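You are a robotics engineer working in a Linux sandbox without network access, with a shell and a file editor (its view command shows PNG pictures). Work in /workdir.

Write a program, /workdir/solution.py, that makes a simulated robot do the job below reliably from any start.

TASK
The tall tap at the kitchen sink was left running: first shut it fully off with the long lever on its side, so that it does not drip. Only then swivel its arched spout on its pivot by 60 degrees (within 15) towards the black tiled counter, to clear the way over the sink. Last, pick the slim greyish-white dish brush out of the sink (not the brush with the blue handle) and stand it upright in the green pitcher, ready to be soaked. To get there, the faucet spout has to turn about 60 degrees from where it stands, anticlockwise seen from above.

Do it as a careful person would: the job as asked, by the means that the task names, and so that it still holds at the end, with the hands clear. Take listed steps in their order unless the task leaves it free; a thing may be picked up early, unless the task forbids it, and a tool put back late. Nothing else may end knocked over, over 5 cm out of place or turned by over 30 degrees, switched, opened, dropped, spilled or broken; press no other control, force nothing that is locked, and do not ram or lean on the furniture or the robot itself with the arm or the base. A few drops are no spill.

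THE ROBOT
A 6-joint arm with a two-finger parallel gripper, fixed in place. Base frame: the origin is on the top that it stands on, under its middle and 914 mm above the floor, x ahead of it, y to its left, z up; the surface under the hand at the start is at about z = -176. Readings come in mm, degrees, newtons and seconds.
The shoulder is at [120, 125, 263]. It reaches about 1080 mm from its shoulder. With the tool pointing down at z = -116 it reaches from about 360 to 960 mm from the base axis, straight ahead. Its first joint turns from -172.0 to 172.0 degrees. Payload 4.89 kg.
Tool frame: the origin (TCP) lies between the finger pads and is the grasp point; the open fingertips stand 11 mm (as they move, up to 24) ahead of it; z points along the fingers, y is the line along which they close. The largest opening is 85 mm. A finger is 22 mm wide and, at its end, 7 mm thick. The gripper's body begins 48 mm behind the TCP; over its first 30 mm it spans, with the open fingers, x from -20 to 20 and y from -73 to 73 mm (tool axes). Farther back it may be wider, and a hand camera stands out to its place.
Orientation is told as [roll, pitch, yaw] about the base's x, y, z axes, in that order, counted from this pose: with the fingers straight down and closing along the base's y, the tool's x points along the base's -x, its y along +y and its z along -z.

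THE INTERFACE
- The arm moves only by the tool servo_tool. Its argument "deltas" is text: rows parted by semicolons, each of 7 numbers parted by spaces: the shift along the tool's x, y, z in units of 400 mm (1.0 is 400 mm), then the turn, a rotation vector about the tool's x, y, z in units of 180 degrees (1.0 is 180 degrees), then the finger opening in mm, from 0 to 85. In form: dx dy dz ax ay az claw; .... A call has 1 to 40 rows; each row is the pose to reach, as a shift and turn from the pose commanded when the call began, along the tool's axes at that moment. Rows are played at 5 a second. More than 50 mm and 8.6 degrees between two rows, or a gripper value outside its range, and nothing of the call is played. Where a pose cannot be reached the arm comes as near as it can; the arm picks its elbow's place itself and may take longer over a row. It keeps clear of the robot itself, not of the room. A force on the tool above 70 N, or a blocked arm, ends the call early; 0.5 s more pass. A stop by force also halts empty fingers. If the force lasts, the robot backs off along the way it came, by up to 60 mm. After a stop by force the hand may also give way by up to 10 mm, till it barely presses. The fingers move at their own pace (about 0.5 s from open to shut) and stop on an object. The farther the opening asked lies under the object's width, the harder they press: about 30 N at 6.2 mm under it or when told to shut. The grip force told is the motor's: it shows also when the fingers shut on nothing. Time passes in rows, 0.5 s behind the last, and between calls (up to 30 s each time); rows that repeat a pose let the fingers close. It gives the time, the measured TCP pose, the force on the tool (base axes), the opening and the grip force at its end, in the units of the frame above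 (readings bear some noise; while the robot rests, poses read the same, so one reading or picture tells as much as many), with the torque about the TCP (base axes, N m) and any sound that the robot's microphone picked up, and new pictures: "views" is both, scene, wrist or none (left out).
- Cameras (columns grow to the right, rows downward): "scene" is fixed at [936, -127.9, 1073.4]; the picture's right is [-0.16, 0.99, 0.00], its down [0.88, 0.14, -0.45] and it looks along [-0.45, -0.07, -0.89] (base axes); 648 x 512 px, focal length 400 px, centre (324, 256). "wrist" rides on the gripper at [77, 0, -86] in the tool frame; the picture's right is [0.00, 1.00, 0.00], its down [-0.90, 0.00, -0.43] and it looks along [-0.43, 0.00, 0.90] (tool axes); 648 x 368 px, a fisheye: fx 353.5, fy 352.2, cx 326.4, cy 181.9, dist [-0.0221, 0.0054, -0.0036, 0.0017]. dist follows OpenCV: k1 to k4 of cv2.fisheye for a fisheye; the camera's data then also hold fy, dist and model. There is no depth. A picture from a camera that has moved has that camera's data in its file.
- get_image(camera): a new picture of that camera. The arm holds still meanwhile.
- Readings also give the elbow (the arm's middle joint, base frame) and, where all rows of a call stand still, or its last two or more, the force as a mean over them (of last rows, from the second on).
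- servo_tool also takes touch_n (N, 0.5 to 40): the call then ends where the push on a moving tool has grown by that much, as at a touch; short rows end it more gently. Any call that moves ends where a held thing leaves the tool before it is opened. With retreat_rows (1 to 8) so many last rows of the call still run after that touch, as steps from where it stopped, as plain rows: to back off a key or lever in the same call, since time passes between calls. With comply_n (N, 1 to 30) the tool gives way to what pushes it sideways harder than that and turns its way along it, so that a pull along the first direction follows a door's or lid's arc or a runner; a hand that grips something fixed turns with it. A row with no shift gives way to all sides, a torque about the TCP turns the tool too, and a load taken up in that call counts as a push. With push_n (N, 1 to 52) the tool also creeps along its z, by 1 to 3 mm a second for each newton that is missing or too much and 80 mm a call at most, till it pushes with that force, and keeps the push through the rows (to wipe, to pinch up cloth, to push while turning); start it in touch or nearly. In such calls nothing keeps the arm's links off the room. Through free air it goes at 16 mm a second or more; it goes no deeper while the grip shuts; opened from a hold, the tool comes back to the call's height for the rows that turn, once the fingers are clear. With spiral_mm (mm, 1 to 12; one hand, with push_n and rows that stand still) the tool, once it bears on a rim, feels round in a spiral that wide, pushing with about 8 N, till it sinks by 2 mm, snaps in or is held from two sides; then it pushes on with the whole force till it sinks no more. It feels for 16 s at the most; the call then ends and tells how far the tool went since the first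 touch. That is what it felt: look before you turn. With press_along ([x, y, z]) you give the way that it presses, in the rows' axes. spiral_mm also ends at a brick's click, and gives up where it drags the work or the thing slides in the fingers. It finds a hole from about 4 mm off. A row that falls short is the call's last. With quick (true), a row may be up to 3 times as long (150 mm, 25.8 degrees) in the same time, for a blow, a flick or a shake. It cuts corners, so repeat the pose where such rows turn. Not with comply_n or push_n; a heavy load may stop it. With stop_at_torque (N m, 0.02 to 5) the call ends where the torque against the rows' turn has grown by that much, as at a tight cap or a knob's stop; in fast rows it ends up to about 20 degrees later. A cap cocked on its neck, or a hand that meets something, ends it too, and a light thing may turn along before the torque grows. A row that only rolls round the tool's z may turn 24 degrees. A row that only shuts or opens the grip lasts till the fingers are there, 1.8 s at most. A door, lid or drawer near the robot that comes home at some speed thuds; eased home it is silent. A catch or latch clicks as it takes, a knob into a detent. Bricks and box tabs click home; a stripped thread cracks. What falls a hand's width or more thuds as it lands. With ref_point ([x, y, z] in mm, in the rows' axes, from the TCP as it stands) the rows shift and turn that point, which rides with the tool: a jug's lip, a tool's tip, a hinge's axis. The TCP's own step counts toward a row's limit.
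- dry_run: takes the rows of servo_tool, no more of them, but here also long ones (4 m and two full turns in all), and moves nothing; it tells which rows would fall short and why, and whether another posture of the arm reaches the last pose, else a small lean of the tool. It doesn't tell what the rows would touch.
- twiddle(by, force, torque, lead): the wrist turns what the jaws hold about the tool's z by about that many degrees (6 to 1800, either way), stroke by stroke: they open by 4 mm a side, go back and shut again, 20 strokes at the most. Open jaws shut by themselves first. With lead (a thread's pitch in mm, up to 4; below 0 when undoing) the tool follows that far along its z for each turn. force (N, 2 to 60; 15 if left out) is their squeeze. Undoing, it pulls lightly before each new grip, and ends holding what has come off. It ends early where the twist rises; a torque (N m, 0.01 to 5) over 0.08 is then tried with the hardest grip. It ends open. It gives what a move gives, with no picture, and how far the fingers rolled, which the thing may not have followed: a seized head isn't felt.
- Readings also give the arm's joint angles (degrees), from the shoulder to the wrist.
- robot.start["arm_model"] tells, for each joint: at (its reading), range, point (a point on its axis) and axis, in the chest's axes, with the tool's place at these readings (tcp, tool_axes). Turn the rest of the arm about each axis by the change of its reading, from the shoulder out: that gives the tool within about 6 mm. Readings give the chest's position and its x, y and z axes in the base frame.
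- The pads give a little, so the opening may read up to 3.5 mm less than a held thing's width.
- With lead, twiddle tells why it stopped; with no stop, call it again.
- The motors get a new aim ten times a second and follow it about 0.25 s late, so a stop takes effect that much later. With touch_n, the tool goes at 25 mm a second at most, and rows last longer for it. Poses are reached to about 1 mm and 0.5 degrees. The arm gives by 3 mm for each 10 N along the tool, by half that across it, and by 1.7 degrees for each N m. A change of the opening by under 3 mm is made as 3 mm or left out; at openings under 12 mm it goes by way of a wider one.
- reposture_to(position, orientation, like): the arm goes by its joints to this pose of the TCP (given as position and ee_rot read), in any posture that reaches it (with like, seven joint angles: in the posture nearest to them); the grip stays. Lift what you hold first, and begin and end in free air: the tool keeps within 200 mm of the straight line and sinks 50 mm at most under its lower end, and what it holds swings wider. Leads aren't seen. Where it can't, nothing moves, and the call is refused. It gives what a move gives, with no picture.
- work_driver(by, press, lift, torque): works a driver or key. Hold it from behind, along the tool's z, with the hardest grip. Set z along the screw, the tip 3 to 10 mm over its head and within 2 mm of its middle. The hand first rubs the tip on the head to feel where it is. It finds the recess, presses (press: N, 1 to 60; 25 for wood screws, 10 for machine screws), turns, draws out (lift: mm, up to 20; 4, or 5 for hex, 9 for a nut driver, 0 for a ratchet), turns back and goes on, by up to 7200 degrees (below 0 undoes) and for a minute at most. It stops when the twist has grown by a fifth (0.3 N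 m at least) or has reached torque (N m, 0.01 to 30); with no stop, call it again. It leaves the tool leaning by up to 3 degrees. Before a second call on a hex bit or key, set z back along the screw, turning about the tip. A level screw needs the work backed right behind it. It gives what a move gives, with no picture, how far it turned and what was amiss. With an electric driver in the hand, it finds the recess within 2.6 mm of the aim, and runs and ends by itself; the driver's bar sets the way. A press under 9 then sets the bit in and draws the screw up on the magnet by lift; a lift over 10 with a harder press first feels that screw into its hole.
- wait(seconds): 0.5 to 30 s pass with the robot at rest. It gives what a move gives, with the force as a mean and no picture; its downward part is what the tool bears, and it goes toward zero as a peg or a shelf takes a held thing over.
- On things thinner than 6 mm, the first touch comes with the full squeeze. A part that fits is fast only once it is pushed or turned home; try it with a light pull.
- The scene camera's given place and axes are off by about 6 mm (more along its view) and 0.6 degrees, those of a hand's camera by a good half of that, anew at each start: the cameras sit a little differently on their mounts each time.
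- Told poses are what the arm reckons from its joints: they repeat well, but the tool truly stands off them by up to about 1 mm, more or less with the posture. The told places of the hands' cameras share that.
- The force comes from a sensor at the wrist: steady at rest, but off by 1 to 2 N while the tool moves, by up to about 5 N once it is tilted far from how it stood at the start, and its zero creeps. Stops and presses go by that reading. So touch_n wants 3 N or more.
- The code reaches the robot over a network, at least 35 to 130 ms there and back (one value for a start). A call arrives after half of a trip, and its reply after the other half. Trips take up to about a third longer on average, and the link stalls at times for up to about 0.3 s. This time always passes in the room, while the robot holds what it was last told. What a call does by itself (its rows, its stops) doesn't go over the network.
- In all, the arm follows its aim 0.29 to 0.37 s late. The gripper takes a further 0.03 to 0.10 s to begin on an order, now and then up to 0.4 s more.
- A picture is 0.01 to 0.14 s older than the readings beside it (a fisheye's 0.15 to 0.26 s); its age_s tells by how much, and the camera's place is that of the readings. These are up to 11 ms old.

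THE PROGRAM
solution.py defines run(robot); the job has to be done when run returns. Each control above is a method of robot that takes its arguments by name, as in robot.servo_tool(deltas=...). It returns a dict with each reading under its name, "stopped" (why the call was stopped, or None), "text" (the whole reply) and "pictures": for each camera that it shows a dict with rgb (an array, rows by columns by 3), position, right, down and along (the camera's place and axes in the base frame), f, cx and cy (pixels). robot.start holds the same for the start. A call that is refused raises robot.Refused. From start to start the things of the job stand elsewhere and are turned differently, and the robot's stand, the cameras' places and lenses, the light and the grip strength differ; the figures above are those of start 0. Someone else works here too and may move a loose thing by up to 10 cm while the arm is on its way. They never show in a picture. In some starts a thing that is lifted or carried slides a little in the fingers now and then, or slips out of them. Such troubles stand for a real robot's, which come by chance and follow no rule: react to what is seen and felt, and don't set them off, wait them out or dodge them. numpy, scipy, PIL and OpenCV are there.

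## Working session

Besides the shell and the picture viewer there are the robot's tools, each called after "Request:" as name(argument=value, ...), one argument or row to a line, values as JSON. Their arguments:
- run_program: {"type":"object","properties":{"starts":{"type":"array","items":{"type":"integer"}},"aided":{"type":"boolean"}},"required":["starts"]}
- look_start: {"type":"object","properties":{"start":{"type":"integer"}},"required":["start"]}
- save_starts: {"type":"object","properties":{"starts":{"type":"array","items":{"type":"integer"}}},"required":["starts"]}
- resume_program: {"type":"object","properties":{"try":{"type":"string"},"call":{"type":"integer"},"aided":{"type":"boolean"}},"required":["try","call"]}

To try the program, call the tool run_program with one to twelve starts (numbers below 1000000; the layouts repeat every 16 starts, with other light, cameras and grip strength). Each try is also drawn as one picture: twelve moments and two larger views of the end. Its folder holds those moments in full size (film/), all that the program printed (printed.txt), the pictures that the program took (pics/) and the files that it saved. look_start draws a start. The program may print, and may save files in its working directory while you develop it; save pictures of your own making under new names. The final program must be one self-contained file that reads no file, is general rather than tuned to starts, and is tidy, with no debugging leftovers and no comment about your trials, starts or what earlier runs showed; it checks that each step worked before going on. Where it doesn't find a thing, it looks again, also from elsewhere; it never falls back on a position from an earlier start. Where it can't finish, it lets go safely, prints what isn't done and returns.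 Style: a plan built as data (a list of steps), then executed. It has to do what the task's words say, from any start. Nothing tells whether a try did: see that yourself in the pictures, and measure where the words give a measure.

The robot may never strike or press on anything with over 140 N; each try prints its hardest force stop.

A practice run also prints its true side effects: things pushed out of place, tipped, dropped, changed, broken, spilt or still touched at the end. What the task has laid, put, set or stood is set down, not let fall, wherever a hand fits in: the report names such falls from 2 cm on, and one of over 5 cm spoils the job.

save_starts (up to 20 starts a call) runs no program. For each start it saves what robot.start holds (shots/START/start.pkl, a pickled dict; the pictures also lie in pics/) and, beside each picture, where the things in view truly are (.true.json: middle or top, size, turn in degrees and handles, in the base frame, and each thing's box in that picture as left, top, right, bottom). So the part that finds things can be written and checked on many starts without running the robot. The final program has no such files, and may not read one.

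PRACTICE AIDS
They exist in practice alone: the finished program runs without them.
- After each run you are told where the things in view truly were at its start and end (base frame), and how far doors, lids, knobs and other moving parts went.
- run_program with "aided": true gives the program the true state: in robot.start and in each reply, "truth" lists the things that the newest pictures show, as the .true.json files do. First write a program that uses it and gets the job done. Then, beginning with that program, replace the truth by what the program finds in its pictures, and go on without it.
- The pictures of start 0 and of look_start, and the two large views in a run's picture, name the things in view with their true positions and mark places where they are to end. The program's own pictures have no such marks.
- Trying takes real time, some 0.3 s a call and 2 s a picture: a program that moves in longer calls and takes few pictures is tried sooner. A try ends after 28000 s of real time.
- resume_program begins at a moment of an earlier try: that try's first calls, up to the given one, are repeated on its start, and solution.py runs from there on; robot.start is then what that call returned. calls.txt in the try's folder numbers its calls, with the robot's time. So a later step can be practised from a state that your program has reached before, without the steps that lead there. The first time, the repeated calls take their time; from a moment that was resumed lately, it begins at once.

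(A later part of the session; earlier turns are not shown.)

Request:
run_program(
  starts=[5200,5201,5202,5203,5204,5205,5206,5207,5208,5209,5210,5211],
)

```text
start 5200: the program ran to its end; ended at 143 s after 84 calls; force stops 0; side effects: none; picture: runs/028_start5200/film.png
truly, at the start (base frame, mm): faucet lever middle [517.0, -396.0, 82.0], turned to 45.0 degrees (shut 0.0, open 45.0); faucet spout middle [610.0, -276.0, 315.0], turned to 0.0 degrees (shut 0.0, open 60.0); dish brush middle [692.0, -190.0, -166.0], turned -90.0 degrees; stoneware pitcher middle [848.0, -89.0, -85.0], turned -159.0 degrees
truly, at the end (base frame, mm): faucet lever middle [517.0, -390.0, 84.0], turned to 0.0 degrees (shut 0.0, open 45.0); faucet spout middle [513.0, -330.0, 315.0], turned to 58.0 degrees (shut 0.0, open 60.0); dish brush middle [894.0, -90.0, -39.0], turned -14.0 degrees; stoneware pitcher middle [848.0, -89.0, -85.0], turned -159.0 degrees; soap dispenser pump middle [885.0, -400.0, 168.0], slid to -0.0 (shut 0.0, open 13.0); soap dispenser middle [875.0, -400.0, 78.0], turned 180.0 degrees; soap tray middle [830.0, -400.0, 14.0], turned -90.0 degrees
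truly, parts that move: faucet lever turns from 0 (shut) to 45 (open) degrees: 45 at the start, -0 to 45 on the way, 0 at the end; faucet spout turns from 0 (shut) to 60 (open) degrees: 0 at the start, 0 to 58 on the way, 58 at the end; drinking water lever turns from 0 (shut) to 60 (open) degrees: 0 at the start, 0 to 0 on the way, 0 at the end; soap dispenser pump slides from 0 (shut) to 13 (open) mm: -0 at the start, -0 to -0 on the way, -0 at the end; sink window right crank turns from 0 (shut) to 720 (open) degrees: 0 at the start, 0 to 0 on the way, 0 at the end; sink window right sash turns from 0 (shut) to 40 (open) degrees: 0 at the start, 0 to 0 on the way, 0 at the end; right tip-out tray turns from 0 (shut) to 40 (open) degrees: -0 at the start, -0 to -0 on the way, -0 at the end
done: find the sink and its tap
done: shut the tap with its lever
done: swivel the spout by 60 degrees
done: find the brush and the pitcher
done: make room for the hand at the brush's tail
done: pick up the brush
done: set the brush down in the pitcher
done: leave the brush standing in the pitcher

start 5201: the program ran to its end; ended at 139 s after 84 calls; force stops 0; side effects: none; picture: runs/028_start5201/film.png
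truly, at the start (base frame, mm): faucet lever middle [517.0, -396.0, 82.0], turned to 45.0 degrees (shut 0.0, open 45.0); faucet spout middle [610.0, -276.0, 315.0], turned to 0.0 degrees (shut 0.0, open 60.0); dish brush middle [692.0, -190.0, -166.0], turned -90.0 degrees; stoneware pitcher middle [846.0, -184.0, -85.0], turned -41.0 degrees; jade plant middle [301.0, -495.0, 492.0], turned -90.0 degrees; sink window right sash middle [292.0, -618.0, 718.0], turned to 0.0 degrees (shut 0.0, open 40.0); sink window right crank middle [110.0, -555.0, 355.0], turned to 0.0 degrees (shut 0.0, open 720.0)
truly, at the end (base frame, mm): faucet lever middle [517.0, -390.0, 84.0], turned to 0.0 degrees (shut 0.0, open 45.0); faucet spout middle [513.0, -330.0, 315.0], turned to 57.9 degrees (shut 0.0, open 60.0); dish brush middle [850.0, -183.0, -38.0], turned -29.0 degrees; stoneware pitcher middle [846.0, -184.0, -85.0], turned -41.0 degrees; soap dispenser pump middle [885.0, -400.0, 168.0], slid to -0.0 (shut 0.0, open 13.0); soap dispenser middle [875.0, -400.0, 78.0], turned 180.0 degrees; soap tray middle [830.0, -400.0, 14.0], turned -90.0 degrees; mint plant middle [681.0, -500.0, 412.0], turned -90.0 degrees; pothos cutting middle [941.0, -476.0, 426.0], turned -90.0 degrees
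truly, parts that move: faucet lever turns from 0 (shut) to 45 (open) degrees: 45 at the start, -0 to 45 on the way, 0 at the end; faucet spout turns from 0 (shut) to 60 (open) degrees: 0 at the start, 0 to 57.9 on the way, 57.9 at the end; sink window right sash turns from 0 (shut) to 40 (open) degrees: 0 at the start, 0 to 0 on the way, 0 at the end; sink window right crank turns from 0 (shut) to 720 (open) degrees: 0 at the start, 0 to 0 on the way, 0 at the end; drinking water lever turns from 0 (shut) to 60 (open) degrees: 0 at the start, 0 to 0 on the way, 0 at the end; soap dispenser pump slides from 0 (shut) to 13 (open) mm: -0 at the start, -0 to -0 on the way, -0 at the end; sink window left crank turns from 0 (shut) to 720 (open) degrees: 0 at the start, 0 to 0 on the way, 0 at the end
done: find the sink and its tap
done: shut the tap with its lever
done: swivel the spout by 60 degrees
done: find the brush and the pitcher
done: make room for the hand at the brush's tail
done: pick up the brush
done: set the brush down in the pitcher
done: leave the brush standing in the pitcher

start 5202: the program ran to its end; ended at 141 s after 84 calls; force stops 0; side effects: none; picture: runs/028_start5202/film.png
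truly, at the start (base frame, mm): faucet lever middle [517.0, -396.0, 82.0], turned to 45.0 degrees (shut 0.0, open 45.0); faucet spout middle [610.0, -276.0, 315.0], turned to 0.0 degrees (shut 0.0, open 60.0); dish brush middle [692.0, -190.0, -166.0], turned -90.0 degrees; stoneware pitcher middle [823.0, -160.0, -85.0], turned -72.0 degrees
truly, at the end (base frame, mm): faucet lever middle [517.0, -390.0, 84.0], turned to 0.0 degrees (shut 0.0, open 45.0); faucet spout middle [513.0, -330.0, 315.0], turned to 58.1 degrees (shut 0.0, open 60.0); dish brush middle [876.0, -64.0, -39.0], turned -15.0 degrees; stoneware pitcher middle [857.0, -79.0, -85.0], turned -71.0 degrees; soap dispenser pump middle [885.0, -400.0, 168.0], slid to -0.0 (shut 0.0, open 13.0); soap dispenser middle [875.0, -400.0, 78.0], turned 180.0 degrees
truly, parts that move: faucet lever turns from 0 (shut) to 45 (open) degrees: 45 at the start, -0 to 45 on the way, 0 at the end; faucet spout turns from 0 (shut) to 60 (open) degrees: 0 at the start, -0.1 to 58.1 on the way, 58.1 at the end; drinking water lever turns from 0 (shut) to 60 (open) degrees: 0 at the start, 0 to 0 on the way, 0 at the end; soap dispenser pump slides from 0 (shut) to 13 (open) mm: -0 at the start, -0 to -0 on the way, -0 at the end; sink window right sash turns from 0 (shut) to 40 (open) degrees: 0 at the start, 0 to 0 on the way, 0 at the end
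done: find the sink and its tap
done: shut the tap with its lever
done: swivel the spout by 60 degrees
done: find the brush and the pitcher
done: make room for the hand at the brush's tail
done: pick up the brush
done: set the brush down in the pitcher
done: leave the brush standing in the pitcher

start 5203: the program ran to its end; ended at 150 s after 89 calls; force stops 0; side effects: none; picture: runs/028_start5203/film.png
truly, at the start (base frame, mm): faucet lever middle [517.0, -396.0, 82.0], turned to 45.0 degrees (shut 0.0, open 45.0); faucet spout middle [610.0, -276.0, 315.0], turned to 0.0 degrees (shut 0.0, open 60.0); dish brush middle [692.0, -190.0, -166.0], turned -90.0 degrees; stoneware pitcher middle [849.0, -150.0, -85.0], turned 51.0 degrees
truly, at the end (base frame, mm): faucet lever middle [517.0, -390.0, 84.0], turned to 0.0 degrees (shut 0.0, open 45.0); faucet spout middle [513.0, -330.0, 315.0], turned to 58.0 degrees (shut 0.0, open 60.0); dish brush middle [825.0, -164.0, -35.0], turned -30.0 degrees; stoneware pitcher middle [849.0, -150.0, -85.0], turned 51.0 degrees; soap dispenser pump middle [885.0, -400.0, 168.0], slid to -0.0 (shut 0.0, open 13.0); soap dispenser middle [875.0, -400.0, 78.0], turned 180.0 degrees; soap tray middle [830.0, -400.0, 14.0], turned -90.0 degrees; mint plant middle [681.0, -500.0, 412.0], turned -90.0 degrees; pothos cutting middle [941.0, -476.0, 426.0], turned -90.0 degrees
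truly, parts that move: faucet lever turns from 0 (shut) to 45 (open) degrees: 45 at the start, -0 to 45 on the way, 0 at the end; faucet spout turns from 0 (shut) to 60 (open) degrees: 0 at the start, 0 to 58 on the way, 58 at the end; drinking water lever turns from 0 (shut) to 60 (open) degrees: 0 at the start, 0 to 0 on the way, 0 at the end; soap dispenser pump slides from 0 (shut) to 13 (open) mm: -0 at the start, -0 to -0 on the way, -0 at the end; sink window right sash turns from 0 (shut) to 40 (open) degrees: 0 at the start, 0 to 0 on the way, 0 at the end; sink window left crank turns from 0 (shut) to 720 (open) degrees: 0 at the start, 0 to 0 on the way, 0 at the end
done: find the sink and its tap
done: shut the tap with its lever
done: swivel the spout by 60 degrees
done: find the brush and the pitcher
done: make room for the hand at the brush's tail
done: pick up the brush
done: set the brush down in the pitcher
done: leave the brush standing in the pitcher

start 5204: the program ran to its end; ended at 146 s after 86 calls; force stops 0; side effects: none; picture: runs/028_start5204/film.png
truly, at the start (base frame, mm): faucet lever middle [517.0, -396.0, 82.0], turned to 45.0 degrees (shut 0.0, open 45.0); faucet spout middle [610.0, -276.0, 315.0], turned to 0.0 degrees (shut 0.0, open 60.0); dish brush middle [692.0, -190.0, -166.0], turned -90.0 degrees; stoneware pitcher middle [935.0, -148.0, -85.0], turned -58.0 degrees; jade plant middle [301.0, -495.0, 492.0], turned -90.0 degrees
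truly, at the end (base frame, mm): faucet lever middle [517.0, -390.0, 84.0], turned to 0.0 degrees (shut 0.0, open 45.0); faucet spout middle [514.0, -329.0, 315.0], turned to 57.6 degrees (shut 0.0, open 60.0); dish brush middle [914.0, -126.0, -35.0], turned -15.0 degrees; stoneware pitcher middle [935.0, -148.0, -85.0], turned -58.0 degrees; soap dispenser pump middle [885.0, -400.0, 168.0], slid to -0.0 (shut 0.0, open 13.0); soap dispenser middle [875.0, -400.0, 78.0], turned 180.0 degrees; soap tray middle [830.0, -400.0, 14.0], turned -90.0 degrees; pothos cutting middle [941.0, -475.0, 426.0], turned -90.0 degrees; sink stopper middle [1005.0, -400.0, 19.0], turned -90.0 degrees
truly, parts that move: faucet lever turns from 0 (shut) to 45 (open) degrees: 45 at the start, -0 to 45 on the way, 0 at the end; faucet spout turns from 0 (shut) to 60 (open) degrees: 0 at the start, 0 to 57.6 on the way, 57.6 at the end; drinking water lever turns from 0 (shut) to 60 (open) degrees: 0 at the start, 0 to 0 on the way, 0 at the end; soap dispenser pump slides from 0 (shut) to 13 (open) mm: -0 at the start, -0 to -0 on the way, -0 at the end; sink window right sash turns from 0 (shut) to 40 (open) degrees: 0 at the start, 0 to 0 on the way, 0 at the end; sink window left crank turns from 0 (shut) to 720 (open) degrees: 0 at the start, 0 to 0 on the way, 0 at the end
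done: find the sink and its tap
done: shut the tap with its lever
done: swivel the spout by 60 degrees
done: find the brush and the pitcher
done: make room for the hand at the brush's tail
done: pick up the brush
done: set the brush down in the pitcher
done: leave the brush standing in the pitcher

start 5205: the program ran to its end; ended at 144 s after 83 calls; force stops 0; side effects: none; picture: runs/028_start5205/film.png
truly, at the start (base frame, mm): faucet lever middle [85.0, -646.0, 82.0], turned to 45.0 degrees (shut 0.0, open 45.0); faucet spout middle [236.0, -627.0, 315.0], turned to 0.0 degrees (shut 0.0, open 60.0); dish brush middle [355.0, -624.0, -166.0], turned -135.0 degrees; stoneware pitcher middle [518.0, -777.0, -85.0], turned 171.0 degrees
truly, at the end (base frame, mm): faucet lever middle [90.0, -641.0, 84.0], turned to 0.0 degrees (shut 0.0, open 45.0); faucet spout middle [129.0, -596.0, 315.0], turned to 58.6 degrees (shut 0.0, open 60.0); dish brush middle [554.0, -804.0, -38.0], turned -59.0 degrees; stoneware pitcher middle [518.0, -777.0, -85.0], turned 171.0 degrees; soap dispenser pump middle [343.0, -909.0, 168.0], slid to -0.0 (shut 0.0, open 13.0); soap dispenser middle [336.0, -902.0, 78.0], turned 135.0 degrees; soap tray middle [304.0, -870.0, 14.0], turned -135.0 degrees; pothos cutting middle [330.0, -1002.0, 426.0], turned -135.0 degrees; sink stopper middle [428.0, -993.0, 19.0], turned -135.0 degrees; mint plant middle [128.0, -835.0, 412.0], turned -135.0 degrees; bottle brush middle [539.0, -1107.0, 123.0], turned -94.0 degrees
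truly, parts that move: faucet lever turns from 0 (shut) to 45 (open) degrees: 45 at the start, -0 to 45 on the way, 0 at the end; faucet spout turns from 0 (shut) to 60 (open) degrees: 0 at the start, 0 to 58.6 on the way, 58.6 at the end; drinking water lever turns from 0 (shut) to 60 (open) degrees: 0 at the start, 0 to 0 on the way, 0 at the end; soap dispenser pump slides from 0 (shut) to 13 (open) mm: -0 at the start, -0 to -0 on the way, -0 at the end; right tip-out tray turns from 0 (shut) to 40 (open) degrees: -0 at the start, -0 to -0 on the way, -0 at the end; sink window left crank turns from 0 (shut) to 720 (open) degrees: 0 at the start, 0 to 0 on the way, 0 at the end
done: find the sink and its tap
done: shut the tap with its lever
done: swivel the spout by 60 degrees
done: find the brush and the pitcher
done: make room for the hand at the brush's tail
done: pick up the brush
done: set the brush down in the pitcher
done: leave the brush standing in the pitcher

start 5206: the program ran to its end; ended at 146 s after 85 calls; force stops 0; side effects: none; picture: runs/028_start5206/film.png
truly, at the start (base frame, mm): faucet lever middle [85.0, -575.0, 82.0], turned to 45.0 degrees (shut 0.0, open 45.0); faucet spout middle [236.0, -556.0, 315.0], turned to 0.0 degrees (shut 0.0, open 60.0); dish brush middle [355.0, -553.0, -166.0], turned -135.0 degrees; stoneware pitcher middle [472.0, -716.0, -85.0], turned -10.0 degrees; jade plant middle [-137.0, -492.0, 492.0], turned -135.0 degrees; mint plant middle [128.0, -765.0, 412.0], turned -135.0 degrees
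truly, at the end (base frame, mm): faucet lever middle [90.0, -570.0, 84.0], turned to 0.0 degrees (shut 0.0, open 45.0); faucet spout middle [129.0, -526.0, 315.0], turned to 58.4 degrees (shut 0.0, open 60.0); dish brush middle [452.0, -739.0, -38.0], turned -89.0 degrees; stoneware pitcher middle [472.0, -716.0, -85.0], turned -10.0 degrees; soap dispenser pump middle [343.0, -838.0, 168.0], slid to -0.0 (shut 0.0, open 13.0); soap dispenser middle [336.0, -831.0, 78.0], turned 135.0 degrees; soap tray middle [304.0, -799.0, 14.0], turned -135.0 degrees; mint plant middle [128.0, -765.0, 412.0], turned -135.0 degrees; pothos cutting middle [330.0, -931.0, 426.0], turned -135.0 degrees; sink stopper middle [428.0, -923.0, 19.0], turned -135.0 degrees; bottle brush middle [539.0, -1036.0, 123.0], turned -94.0 degrees
truly, parts that move: faucet lever turns from 0 (shut) to 45 (open) degrees: 45 at the start, -0 to 45 on the way, 0 at the end; faucet spout turns from 0 (shut) to 60 (open) degrees: 0 at the start, 0 to 58.4 on the way, 58.4 at the end; drinking water lever turns from 0 (shut) to 60 (open) degrees: 0 at the start, 0 to 0 on the way, 0 at the end; soap dispenser pump slides from 0 (shut) to 13 (open) mm: -0 at the start, -0 to -0 on the way, -0 at the end; sink window left crank turns from 0 (shut) to 720 (open) degrees: 0 at the start, 0 to 0 on the way, 0 at the end
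done: find the sink and its tap
done: shut the tap with its lever
done: swivel the spout by 60 degrees
done: find the brush and the pitcher
done: make room for the hand at the brush's tail
done: pick up the brush
done: set the brush down in the pitcher
done: leave the brush standing in the pitcher

start 5207: the program ran to its end; ended at 493 s after 280 calls; force stops 0; side effects: none; picture: runs/028_start5207/film.png
truly, at the start (base frame, mm): faucet lever middle [517.0, -396.0, 82.0], turned to 45.0 degrees (shut 0.0, open 45.0); faucet spout middle [610.0, -276.0, 315.0], turned to 0.0 degrees (shut 0.0, open 60.0); dish brush middle [692.0, -190.0, -166.0], turned -90.0 degrees; stoneware pitcher middle [828.0, -71.0, -85.0], turned 5.0 degrees; jade plant middle [301.0, -495.0, 492.0], turned -90.0 degrees
truly, at the end (base frame, mm): faucet lever middle [517.0, -390.0, 84.0], turned to 0.0 degrees (shut 0.0, open 45.0); faucet spout middle [514.0, -329.0, 315.0], turned to 57.8 degrees (shut 0.0, open 60.0); dish brush middle [800.0, -73.0, -35.0], turned -106.0 degrees; stoneware pitcher middle [828.0, -71.0, -85.0], turned 5.0 degrees; soap dispenser pump middle [885.0, -400.0, 168.0], slid to -0.0 (shut 0.0, open 13.0); soap dispenser middle [875.0, -400.0, 78.0], turned 180.0 degrees
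truly, parts that move: faucet lever turns from 0 (shut) to 45 (open) degrees: 45 at the start, -0 to 45 on the way, 0 at the end; faucet spout turns from 0 (shut) to 60 (open) degrees: 0 at the start, -0.1 to 57.8 on the way, 57.8 at the end; drinking water lever turns from 0 (shut) to 60 (open) degrees: 0 at the start, 0 to 0 on the way, 0 at the end; soap dispenser pump slides from 0 (shut) to 13 (open) mm: -0 at the start, -0 to -0 on the way, -0 at the end; sink window right sash turns from 0 (shut) to 40 (open) degrees: 0 at the start, 0 to 0 on the way, 0 at the end
done: find the sink and its tap
done: shut the tap with its lever
done: swivel the spout by 60 degrees
done: find the brush and the pitcher
make room for the hand at the brush's tail: the hand did not get where it was sent (stopped in row 5: the held thing left the tool; the commanded pose is now the measured one)
done: find the brush and the pitcher
done: make room for the hand at the brush's tail
pick up the brush: the hand did not get where it was sent (stopped in row 5: the held thing left the tool; the commanded pose is now the measured one)
done: find the brush and the pitcher
done: make room for the hand at the brush's tail
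done: pick up the brush
set the brush down in the pitcher: there is no room for the hand over the pitcher
set the brush down in the pitcher: there is no room for the hand over the pitcher
set the brush down in the pitcher: there is no room for the hand over the pitcher
done: find the brush and the pitcher
done: make room for the hand at the brush's tail
pick up the brush: the hand did not get where it was sent (stopped in row 4: the held thing left the tool; the commanded pose is now the measured one)
done: find the brush and the pitcher
done: make room for the hand at the brush's tail
done: pick up the brush
set the brush down in the pitcher: there is no room for the hand over the pitcher
set the brush down in the pitcher: there is no room for the hand over the pitcher
set the brush down in the pitcher: there is no room for the hand over the pitcher
done: find the brush and the pitcher
done: make room for the hand at the brush's tail
done: pick up the brush
done: set the brush down in the pitcher
done: leave the brush standing in the pitcher

start 5208: the program ran to its end; ended at 176 s after 107 calls; force stops 0; side effects: none; picture: runs/028_start5208/film.png
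truly, at the start (base frame, mm): faucet lever middle [517.0, -396.0, 82.0], turned to 45.0 degrees (shut 0.0, open 45.0); faucet spout middle [610.0, -276.0, 315.0], turned to 0.0 degrees (shut 0.0, open 60.0); dish brush middle [692.0, -190.0, -166.0], turned -90.0 degrees; stoneware pitcher middle [845.0, -152.0, -85.0], turned 40.0 degrees
truly, at the end (base frame, mm): faucet lever middle [517.0, -390.0, 84.0], turned to 0.0 degrees (shut 0.0, open 45.0); faucet spout middle [514.0, -329.0, 315.0], turned to 57.6 degrees (shut 0.0, open 60.0); dish brush middle [852.0, -180.0, -38.0], turned 149.0 degrees; stoneware pitcher middle [845.0, -152.0, -85.0], turned 40.0 degrees; soap dispenser pump middle [885.0, -400.0, 168.0], slid to -0.0 (shut 0.0, open 13.0); soap dispenser middle [875.0, -400.0, 78.0], turned 180.0 degrees; soap tray middle [830.0, -400.0, 14.0], turned -90.0 degrees; mint plant middle [681.0, -500.0, 412.0], turned -90.0 degrees; pothos cutting middle [941.0, -476.0, 426.0], turned -90.0 degrees
truly, parts that move: faucet lever turns from 0 (shut) to 45 (open) degrees: 45 at the start, -0 to 45 on the way, 0 at the end; faucet spout turns from 0 (shut) to 60 (open) degrees: 0 at the start, 0 to 57.6 on the way, 57.6 at the end; drinking water lever turns from 0 (shut) to 60 (open) degrees: 0 at the start, 0 to 0 on the way, 0 at the end; soap dispenser pump slides from 0 (shut) to 13 (open) mm: -0 at the start, -0 to -0 on the way, -0 at the end; sink window right sash turns from 0 (shut) to 40 (open) degrees: 0 at the start, 0 to 0 on the way, 0 at the end; sink window left crank turns from 0 (shut) to 720 (open) degrees: 0 at the start, 0 to 0 on the way, 0 at the end
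done: find the sink and its tap
done: shut the tap with its lever
done: swivel the spout by 60 degrees
done: find the brush and the pitcher
done: make room for the hand at the brush's tail
pick up the brush: the hand did not get where it was sent (stopped in row 5: the held thing left the tool; the commanded pose is now the measured one)
done: find the brush and the pitcher
done: make room for the hand at the brush's tail
done: pick up the brush
done: set the brush down in the pitcher
done: leave the brush standing in the pitcher

start 5209: the program ran to its end; ended at 148 s after 87 calls; force stops 0; side effects: none; picture: runs/028_start5209/film.png
truly, at the start (base frame, mm): faucet lever middle [517.0, -396.0, 82.0], turned to 45.0 degrees (shut 0.0, open 45.0); faucet spout middle [610.0, -276.0, 315.0], turned to 0.0 degrees (shut 0.0, open 60.0); dish brush middle [692.0, -190.0, -166.0], turned -90.0 degrees; stoneware pitcher middle [824.0, -138.0, -85.0], turned 180.0 degrees; jade plant middle [301.0, -495.0, 492.0], turned -90.0 degrees; sink window right crank middle [110.0, -555.0, 355.0], turned to 0.0 degrees (shut 0.0, open 720.0); sink window right sash middle [292.0, -618.0, 718.0], turned to 0.0 degrees (shut 0.0, open 40.0)
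truly, at the end (base frame, mm): faucet lever middle [517.0, -390.0, 84.0], turned to 0.0 degrees (shut 0.0, open 45.0); faucet spout middle [513.0, -330.0, 315.0], turned to 58.2 degrees (shut 0.0, open 60.0); dish brush middle [910.0, -81.0, -35.0], turned -1.0 degrees; stoneware pitcher middle [903.0, -77.0, -85.0], turned 175.0 degrees; soap dispenser pump middle [885.0, -400.0, 168.0], slid to -0.0 (shut 0.0, open 13.0); soap dispenser middle [875.0, -400.0, 78.0], turned 180.0 degrees; soap tray middle [830.0, -400.0, 14.0], turned -90.0 degrees
truly, parts that move: faucet lever turns from 0 (shut) to 45 (open) degrees: 45 at the start, -0 to 45 on the way, 0 at the end; faucet spout turns from 0 (shut) to 60 (open) degrees: 0 at the start, 0 to 58.2 on the way, 58.2 at the end; sink window right crank turns from 0 (shut) to 720 (open) degrees: 0 at the start, 0 to 0 on the way, 0 at the end; sink window right sash turns from 0 (shut) to 40 (open) degrees: 0 at the start, 0 to 0 on the way, 0 at the end; drinking water lever turns from 0 (shut) to 60 (open) degrees: 0 at the start, 0 to 0 on the way, 0 at the end; soap dispenser pump slides from 0 (shut) to 13 (open) mm: -0 at the start, -0 to -0 on the way, -0 at the end
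done: find the sink and its tap
done: shut the tap with its lever
done: swivel the spout by 60 degrees
done: find the brush and the pitcher
done: make room for the hand at the brush's tail
done: pick up the brush
done: set the brush down in the pitcher
done: leave the brush standing in the pitcher

start 5210: the program ran to its end; ended at 148 s after 91 calls; force stops 0; side effects: none; picture: runs/028_start5210/film.png
truly, at the start (base frame, mm): faucet lever middle [517.0, -396.0, 82.0], turned to 45.0 degrees (shut 0.0, open 45.0); faucet spout middle [610.0, -276.0, 315.0], turned to 0.0 degrees (shut 0.0, open 60.0); dish brush middle [692.0, -190.0, -166.0], turned -90.0 degrees; stoneware pitcher middle [836.0, -216.0, -85.0], turned 75.0 degrees; jade plant middle [301.0, -495.0, 492.0], turned -90.0 degrees; sink window right crank middle [110.0, -555.0, 355.0], turned to 0.0 degrees (shut 0.0, open 720.0); sink window right sash middle [292.0, -618.0, 718.0], turned to 0.0 degrees (shut 0.0, open 40.0); paper towel roll middle [-210.0, -395.0, 651.0], turned to 0.0 degrees (shut 0.0, open 360.0)
truly, at the end (base frame, mm): faucet lever middle [517.0, -390.0, 84.0], turned to 0.0 degrees (shut 0.0, open 45.0); faucet spout middle [513.0, -330.0, 315.0], turned to 57.9 degrees (shut 0.0, open 60.0); dish brush middle [849.0, -256.0, -38.0], turned -44.0 degrees; stoneware pitcher middle [836.0, -216.0, -85.0], turned 75.0 degrees; soap dispenser pump middle [885.0, -400.0, 168.0], slid to -0.0 (shut 0.0, open 13.0); soap dispenser middle [875.0, -400.0, 78.0], turned 180.0 degrees; mint plant middle [681.0, -500.0, 412.0], turned -90.0 degrees; soap tray middle [830.0, -400.0, 14.0], turned -90.0 degrees; pothos cutting middle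 [941.0, -476.0, 426.0], turned -90.0 degrees; sink stopper middle [1005.0, -400.0, 19.0], turned -90.0 degrees
truly, parts that move: faucet lever turns from 0 (shut) to 45 (open) degrees: 45 at the start, -0 to 45 on the way, 0 at the end; faucet spout turns from 0 (shut) to 60 (open) degrees: 0 at the start, 0 to 57.9 on the way, 57.9 at the end; sink window right crank turns from 0 (shut) to 720 (open) degrees: 0 at the start, 0 to 0 on the way, 0 at the end; sink window right sash turns from 0 (shut) to 40 (open) degrees: 0 at the start, 0 to 0 on the way, 0 at the end; paper towel roll turns from 0 (shut) to 360 (open) degrees: 0 at the start, 0 to 0 on the way, 0 at the end; drinking water lever turns from 0 (shut) to 60 (open) degrees: 0 at the start, 0 to 0 on the way, 0 at the end; soap dispenser pump slides from 0 (shut) to 13 (open) mm: -0 at the start, -0 to -0 on the way, -0 at the end; right tip-out tray turns from 0 (shut) to 40 (open) degrees: -0 at the start, -0 to -0 on the way, -0 at the end
done: find the sink and its tap
done: shut the tap with its lever
done: swivel the spout by 60 degrees
done: find the brush and the pitcher
done: make room for the hand at the brush's tail
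done: pick up the brush
done: set the brush down in the pitcher
done: leave the brush standing in the pitcher

start 5211: the program ran to its end; ended at 139 s after 86 calls; force stops 0; side effects: none; picture: runs/028_start5211/film.png
truly, at the start (base frame, mm): faucet lever middle [517.0, -396.0, 82.0], turned to 45.0 degrees (shut 0.0, open 45.0); faucet spout middle [610.0, -276.0, 315.0], turned to 0.0 degrees (shut 0.0, open 60.0); dish brush middle [692.0, -190.0, -166.0], turned -90.0 degrees; stoneware pitcher middle [930.0, -73.0, -85.0], turned 95.0 degrees; jade plant middle [301.0, -495.0, 492.0], turned -90.0 degrees; sink window right sash middle [292.0, -618.0, 718.0], turned to 0.0 degrees (shut 0.0, open 40.0); sink window right crank middle [110.0, -555.0, 355.0], turned to 0.0 degrees (shut 0.0, open 720.0); mint plant middle [681.0, -500.0, 412.0], turned -90.0 degrees
truly, at the end (base frame, mm): faucet lever middle [517.0, -390.0, 84.0], turned to 0.0 degrees (shut 0.0, open 45.0); faucet spout middle [514.0, -329.0, 315.0], turned to 57.8 degrees (shut 0.0, open 60.0); dish brush middle [928.0, -96.0, -35.0], turned -14.0 degrees; stoneware pitcher middle [930.0, -73.0, -85.0], turned 95.0 degrees; soap dispenser pump middle [885.0, -400.0, 168.0], slid to -0.0 (shut 0.0, open 13.0); soap dispenser middle [875.0, -400.0, 78.0], turned 180.0 degrees; soap tray middle [830.0, -400.0, 14.0], turned -90.0 degrees
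truly, parts that move: faucet lever turns from 0 (shut) to 45 (open) degrees: 45 at the start, -0 to 45 on the way, 0 at the end; faucet spout turns from 0 (shut) to 60 (open) degrees: 0 at the start, -0.1 to 57.8 on the way, 57.8 at the end; sink window right sash turns from 0 (shut) to 40 (open) degrees: 0 at the start, 0 to 0 on the way, 0 at the end; sink window right crank turns from 0 (shut) to 720 (open) degrees: 0 at the start, 0 to 0 on the way, 0 at the end; drinking water lever turns from 0 (shut) to 60 (open) degrees: 0 at the start, 0 to 0 on the way, 0 at the end; soap dispenser pump slides from 0 (shut) to 13 (open) mm: -0 at the start, -0 to -0 on the way, -0 at the end
done: find the sink and its tap
done: shut the tap with its lever
done: swivel the spout by 60 degrees
done: find the brush and the pitcher
done: make room for the hand at the brush's tail
done: pick up the brush
done: set the brush down in the pitcher
done: leave the brush standing in the pitcher
```

```bash
cd /workdir/runs/028_start5207/pics; ls *_wrist.png | tr '\n' ' '; python - <<'E'
import cv2,numpy as np,glob
N=sorted(f[:3] for f in glob.glob('*_wrist.png'))[5:]
I=[cv2.putText(cv2.resize(cv2.imread(f'{n}_wrist.png'),None,fx=.4,fy=.4,interpolation=cv2.INTER_AREA),n,(4,16),0,.5,(0,255,255),1) for n in N]
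while len(I)%6:I.append(I[0]*0)
cv2.imwrite('/workdir/pics/m.png',np.vstack([np.hstack(I[i:i+6]) for i in range(0,len(I),6)]))
E
```

```text
000_wrist.png 004_wrist.png 013_wrist.png 030_wrist.png 049_wrist.png 053_wrist.png 058_wrist.png 077_wrist.png 082_wrist.png 115_wrist.png 119_wrist.png 124_wrist.png 127_wrist.png 141_wrist.png 146_wrist.png 150_wrist.png 154_wrist.png 164_wrist.png 168_wrist.png 173_wrist.png 177_wrist.png 181_wrist.png 199_wrist.png 203_wrist.png 210_wrist.png 213_wrist.png 226_wrist.png 231_wrist.png 235_wrist.png 238_wrist.png 248_wrist.png 252_wrist.png 256_wrist.png 261_wrist.png 276_wrist.png 280_wrist.png 284_wrist.png 288_wrist.png 297_wrist.png 301_wrist.png 306_wrist.png 313_wrist.png 321_wrist.png 
```

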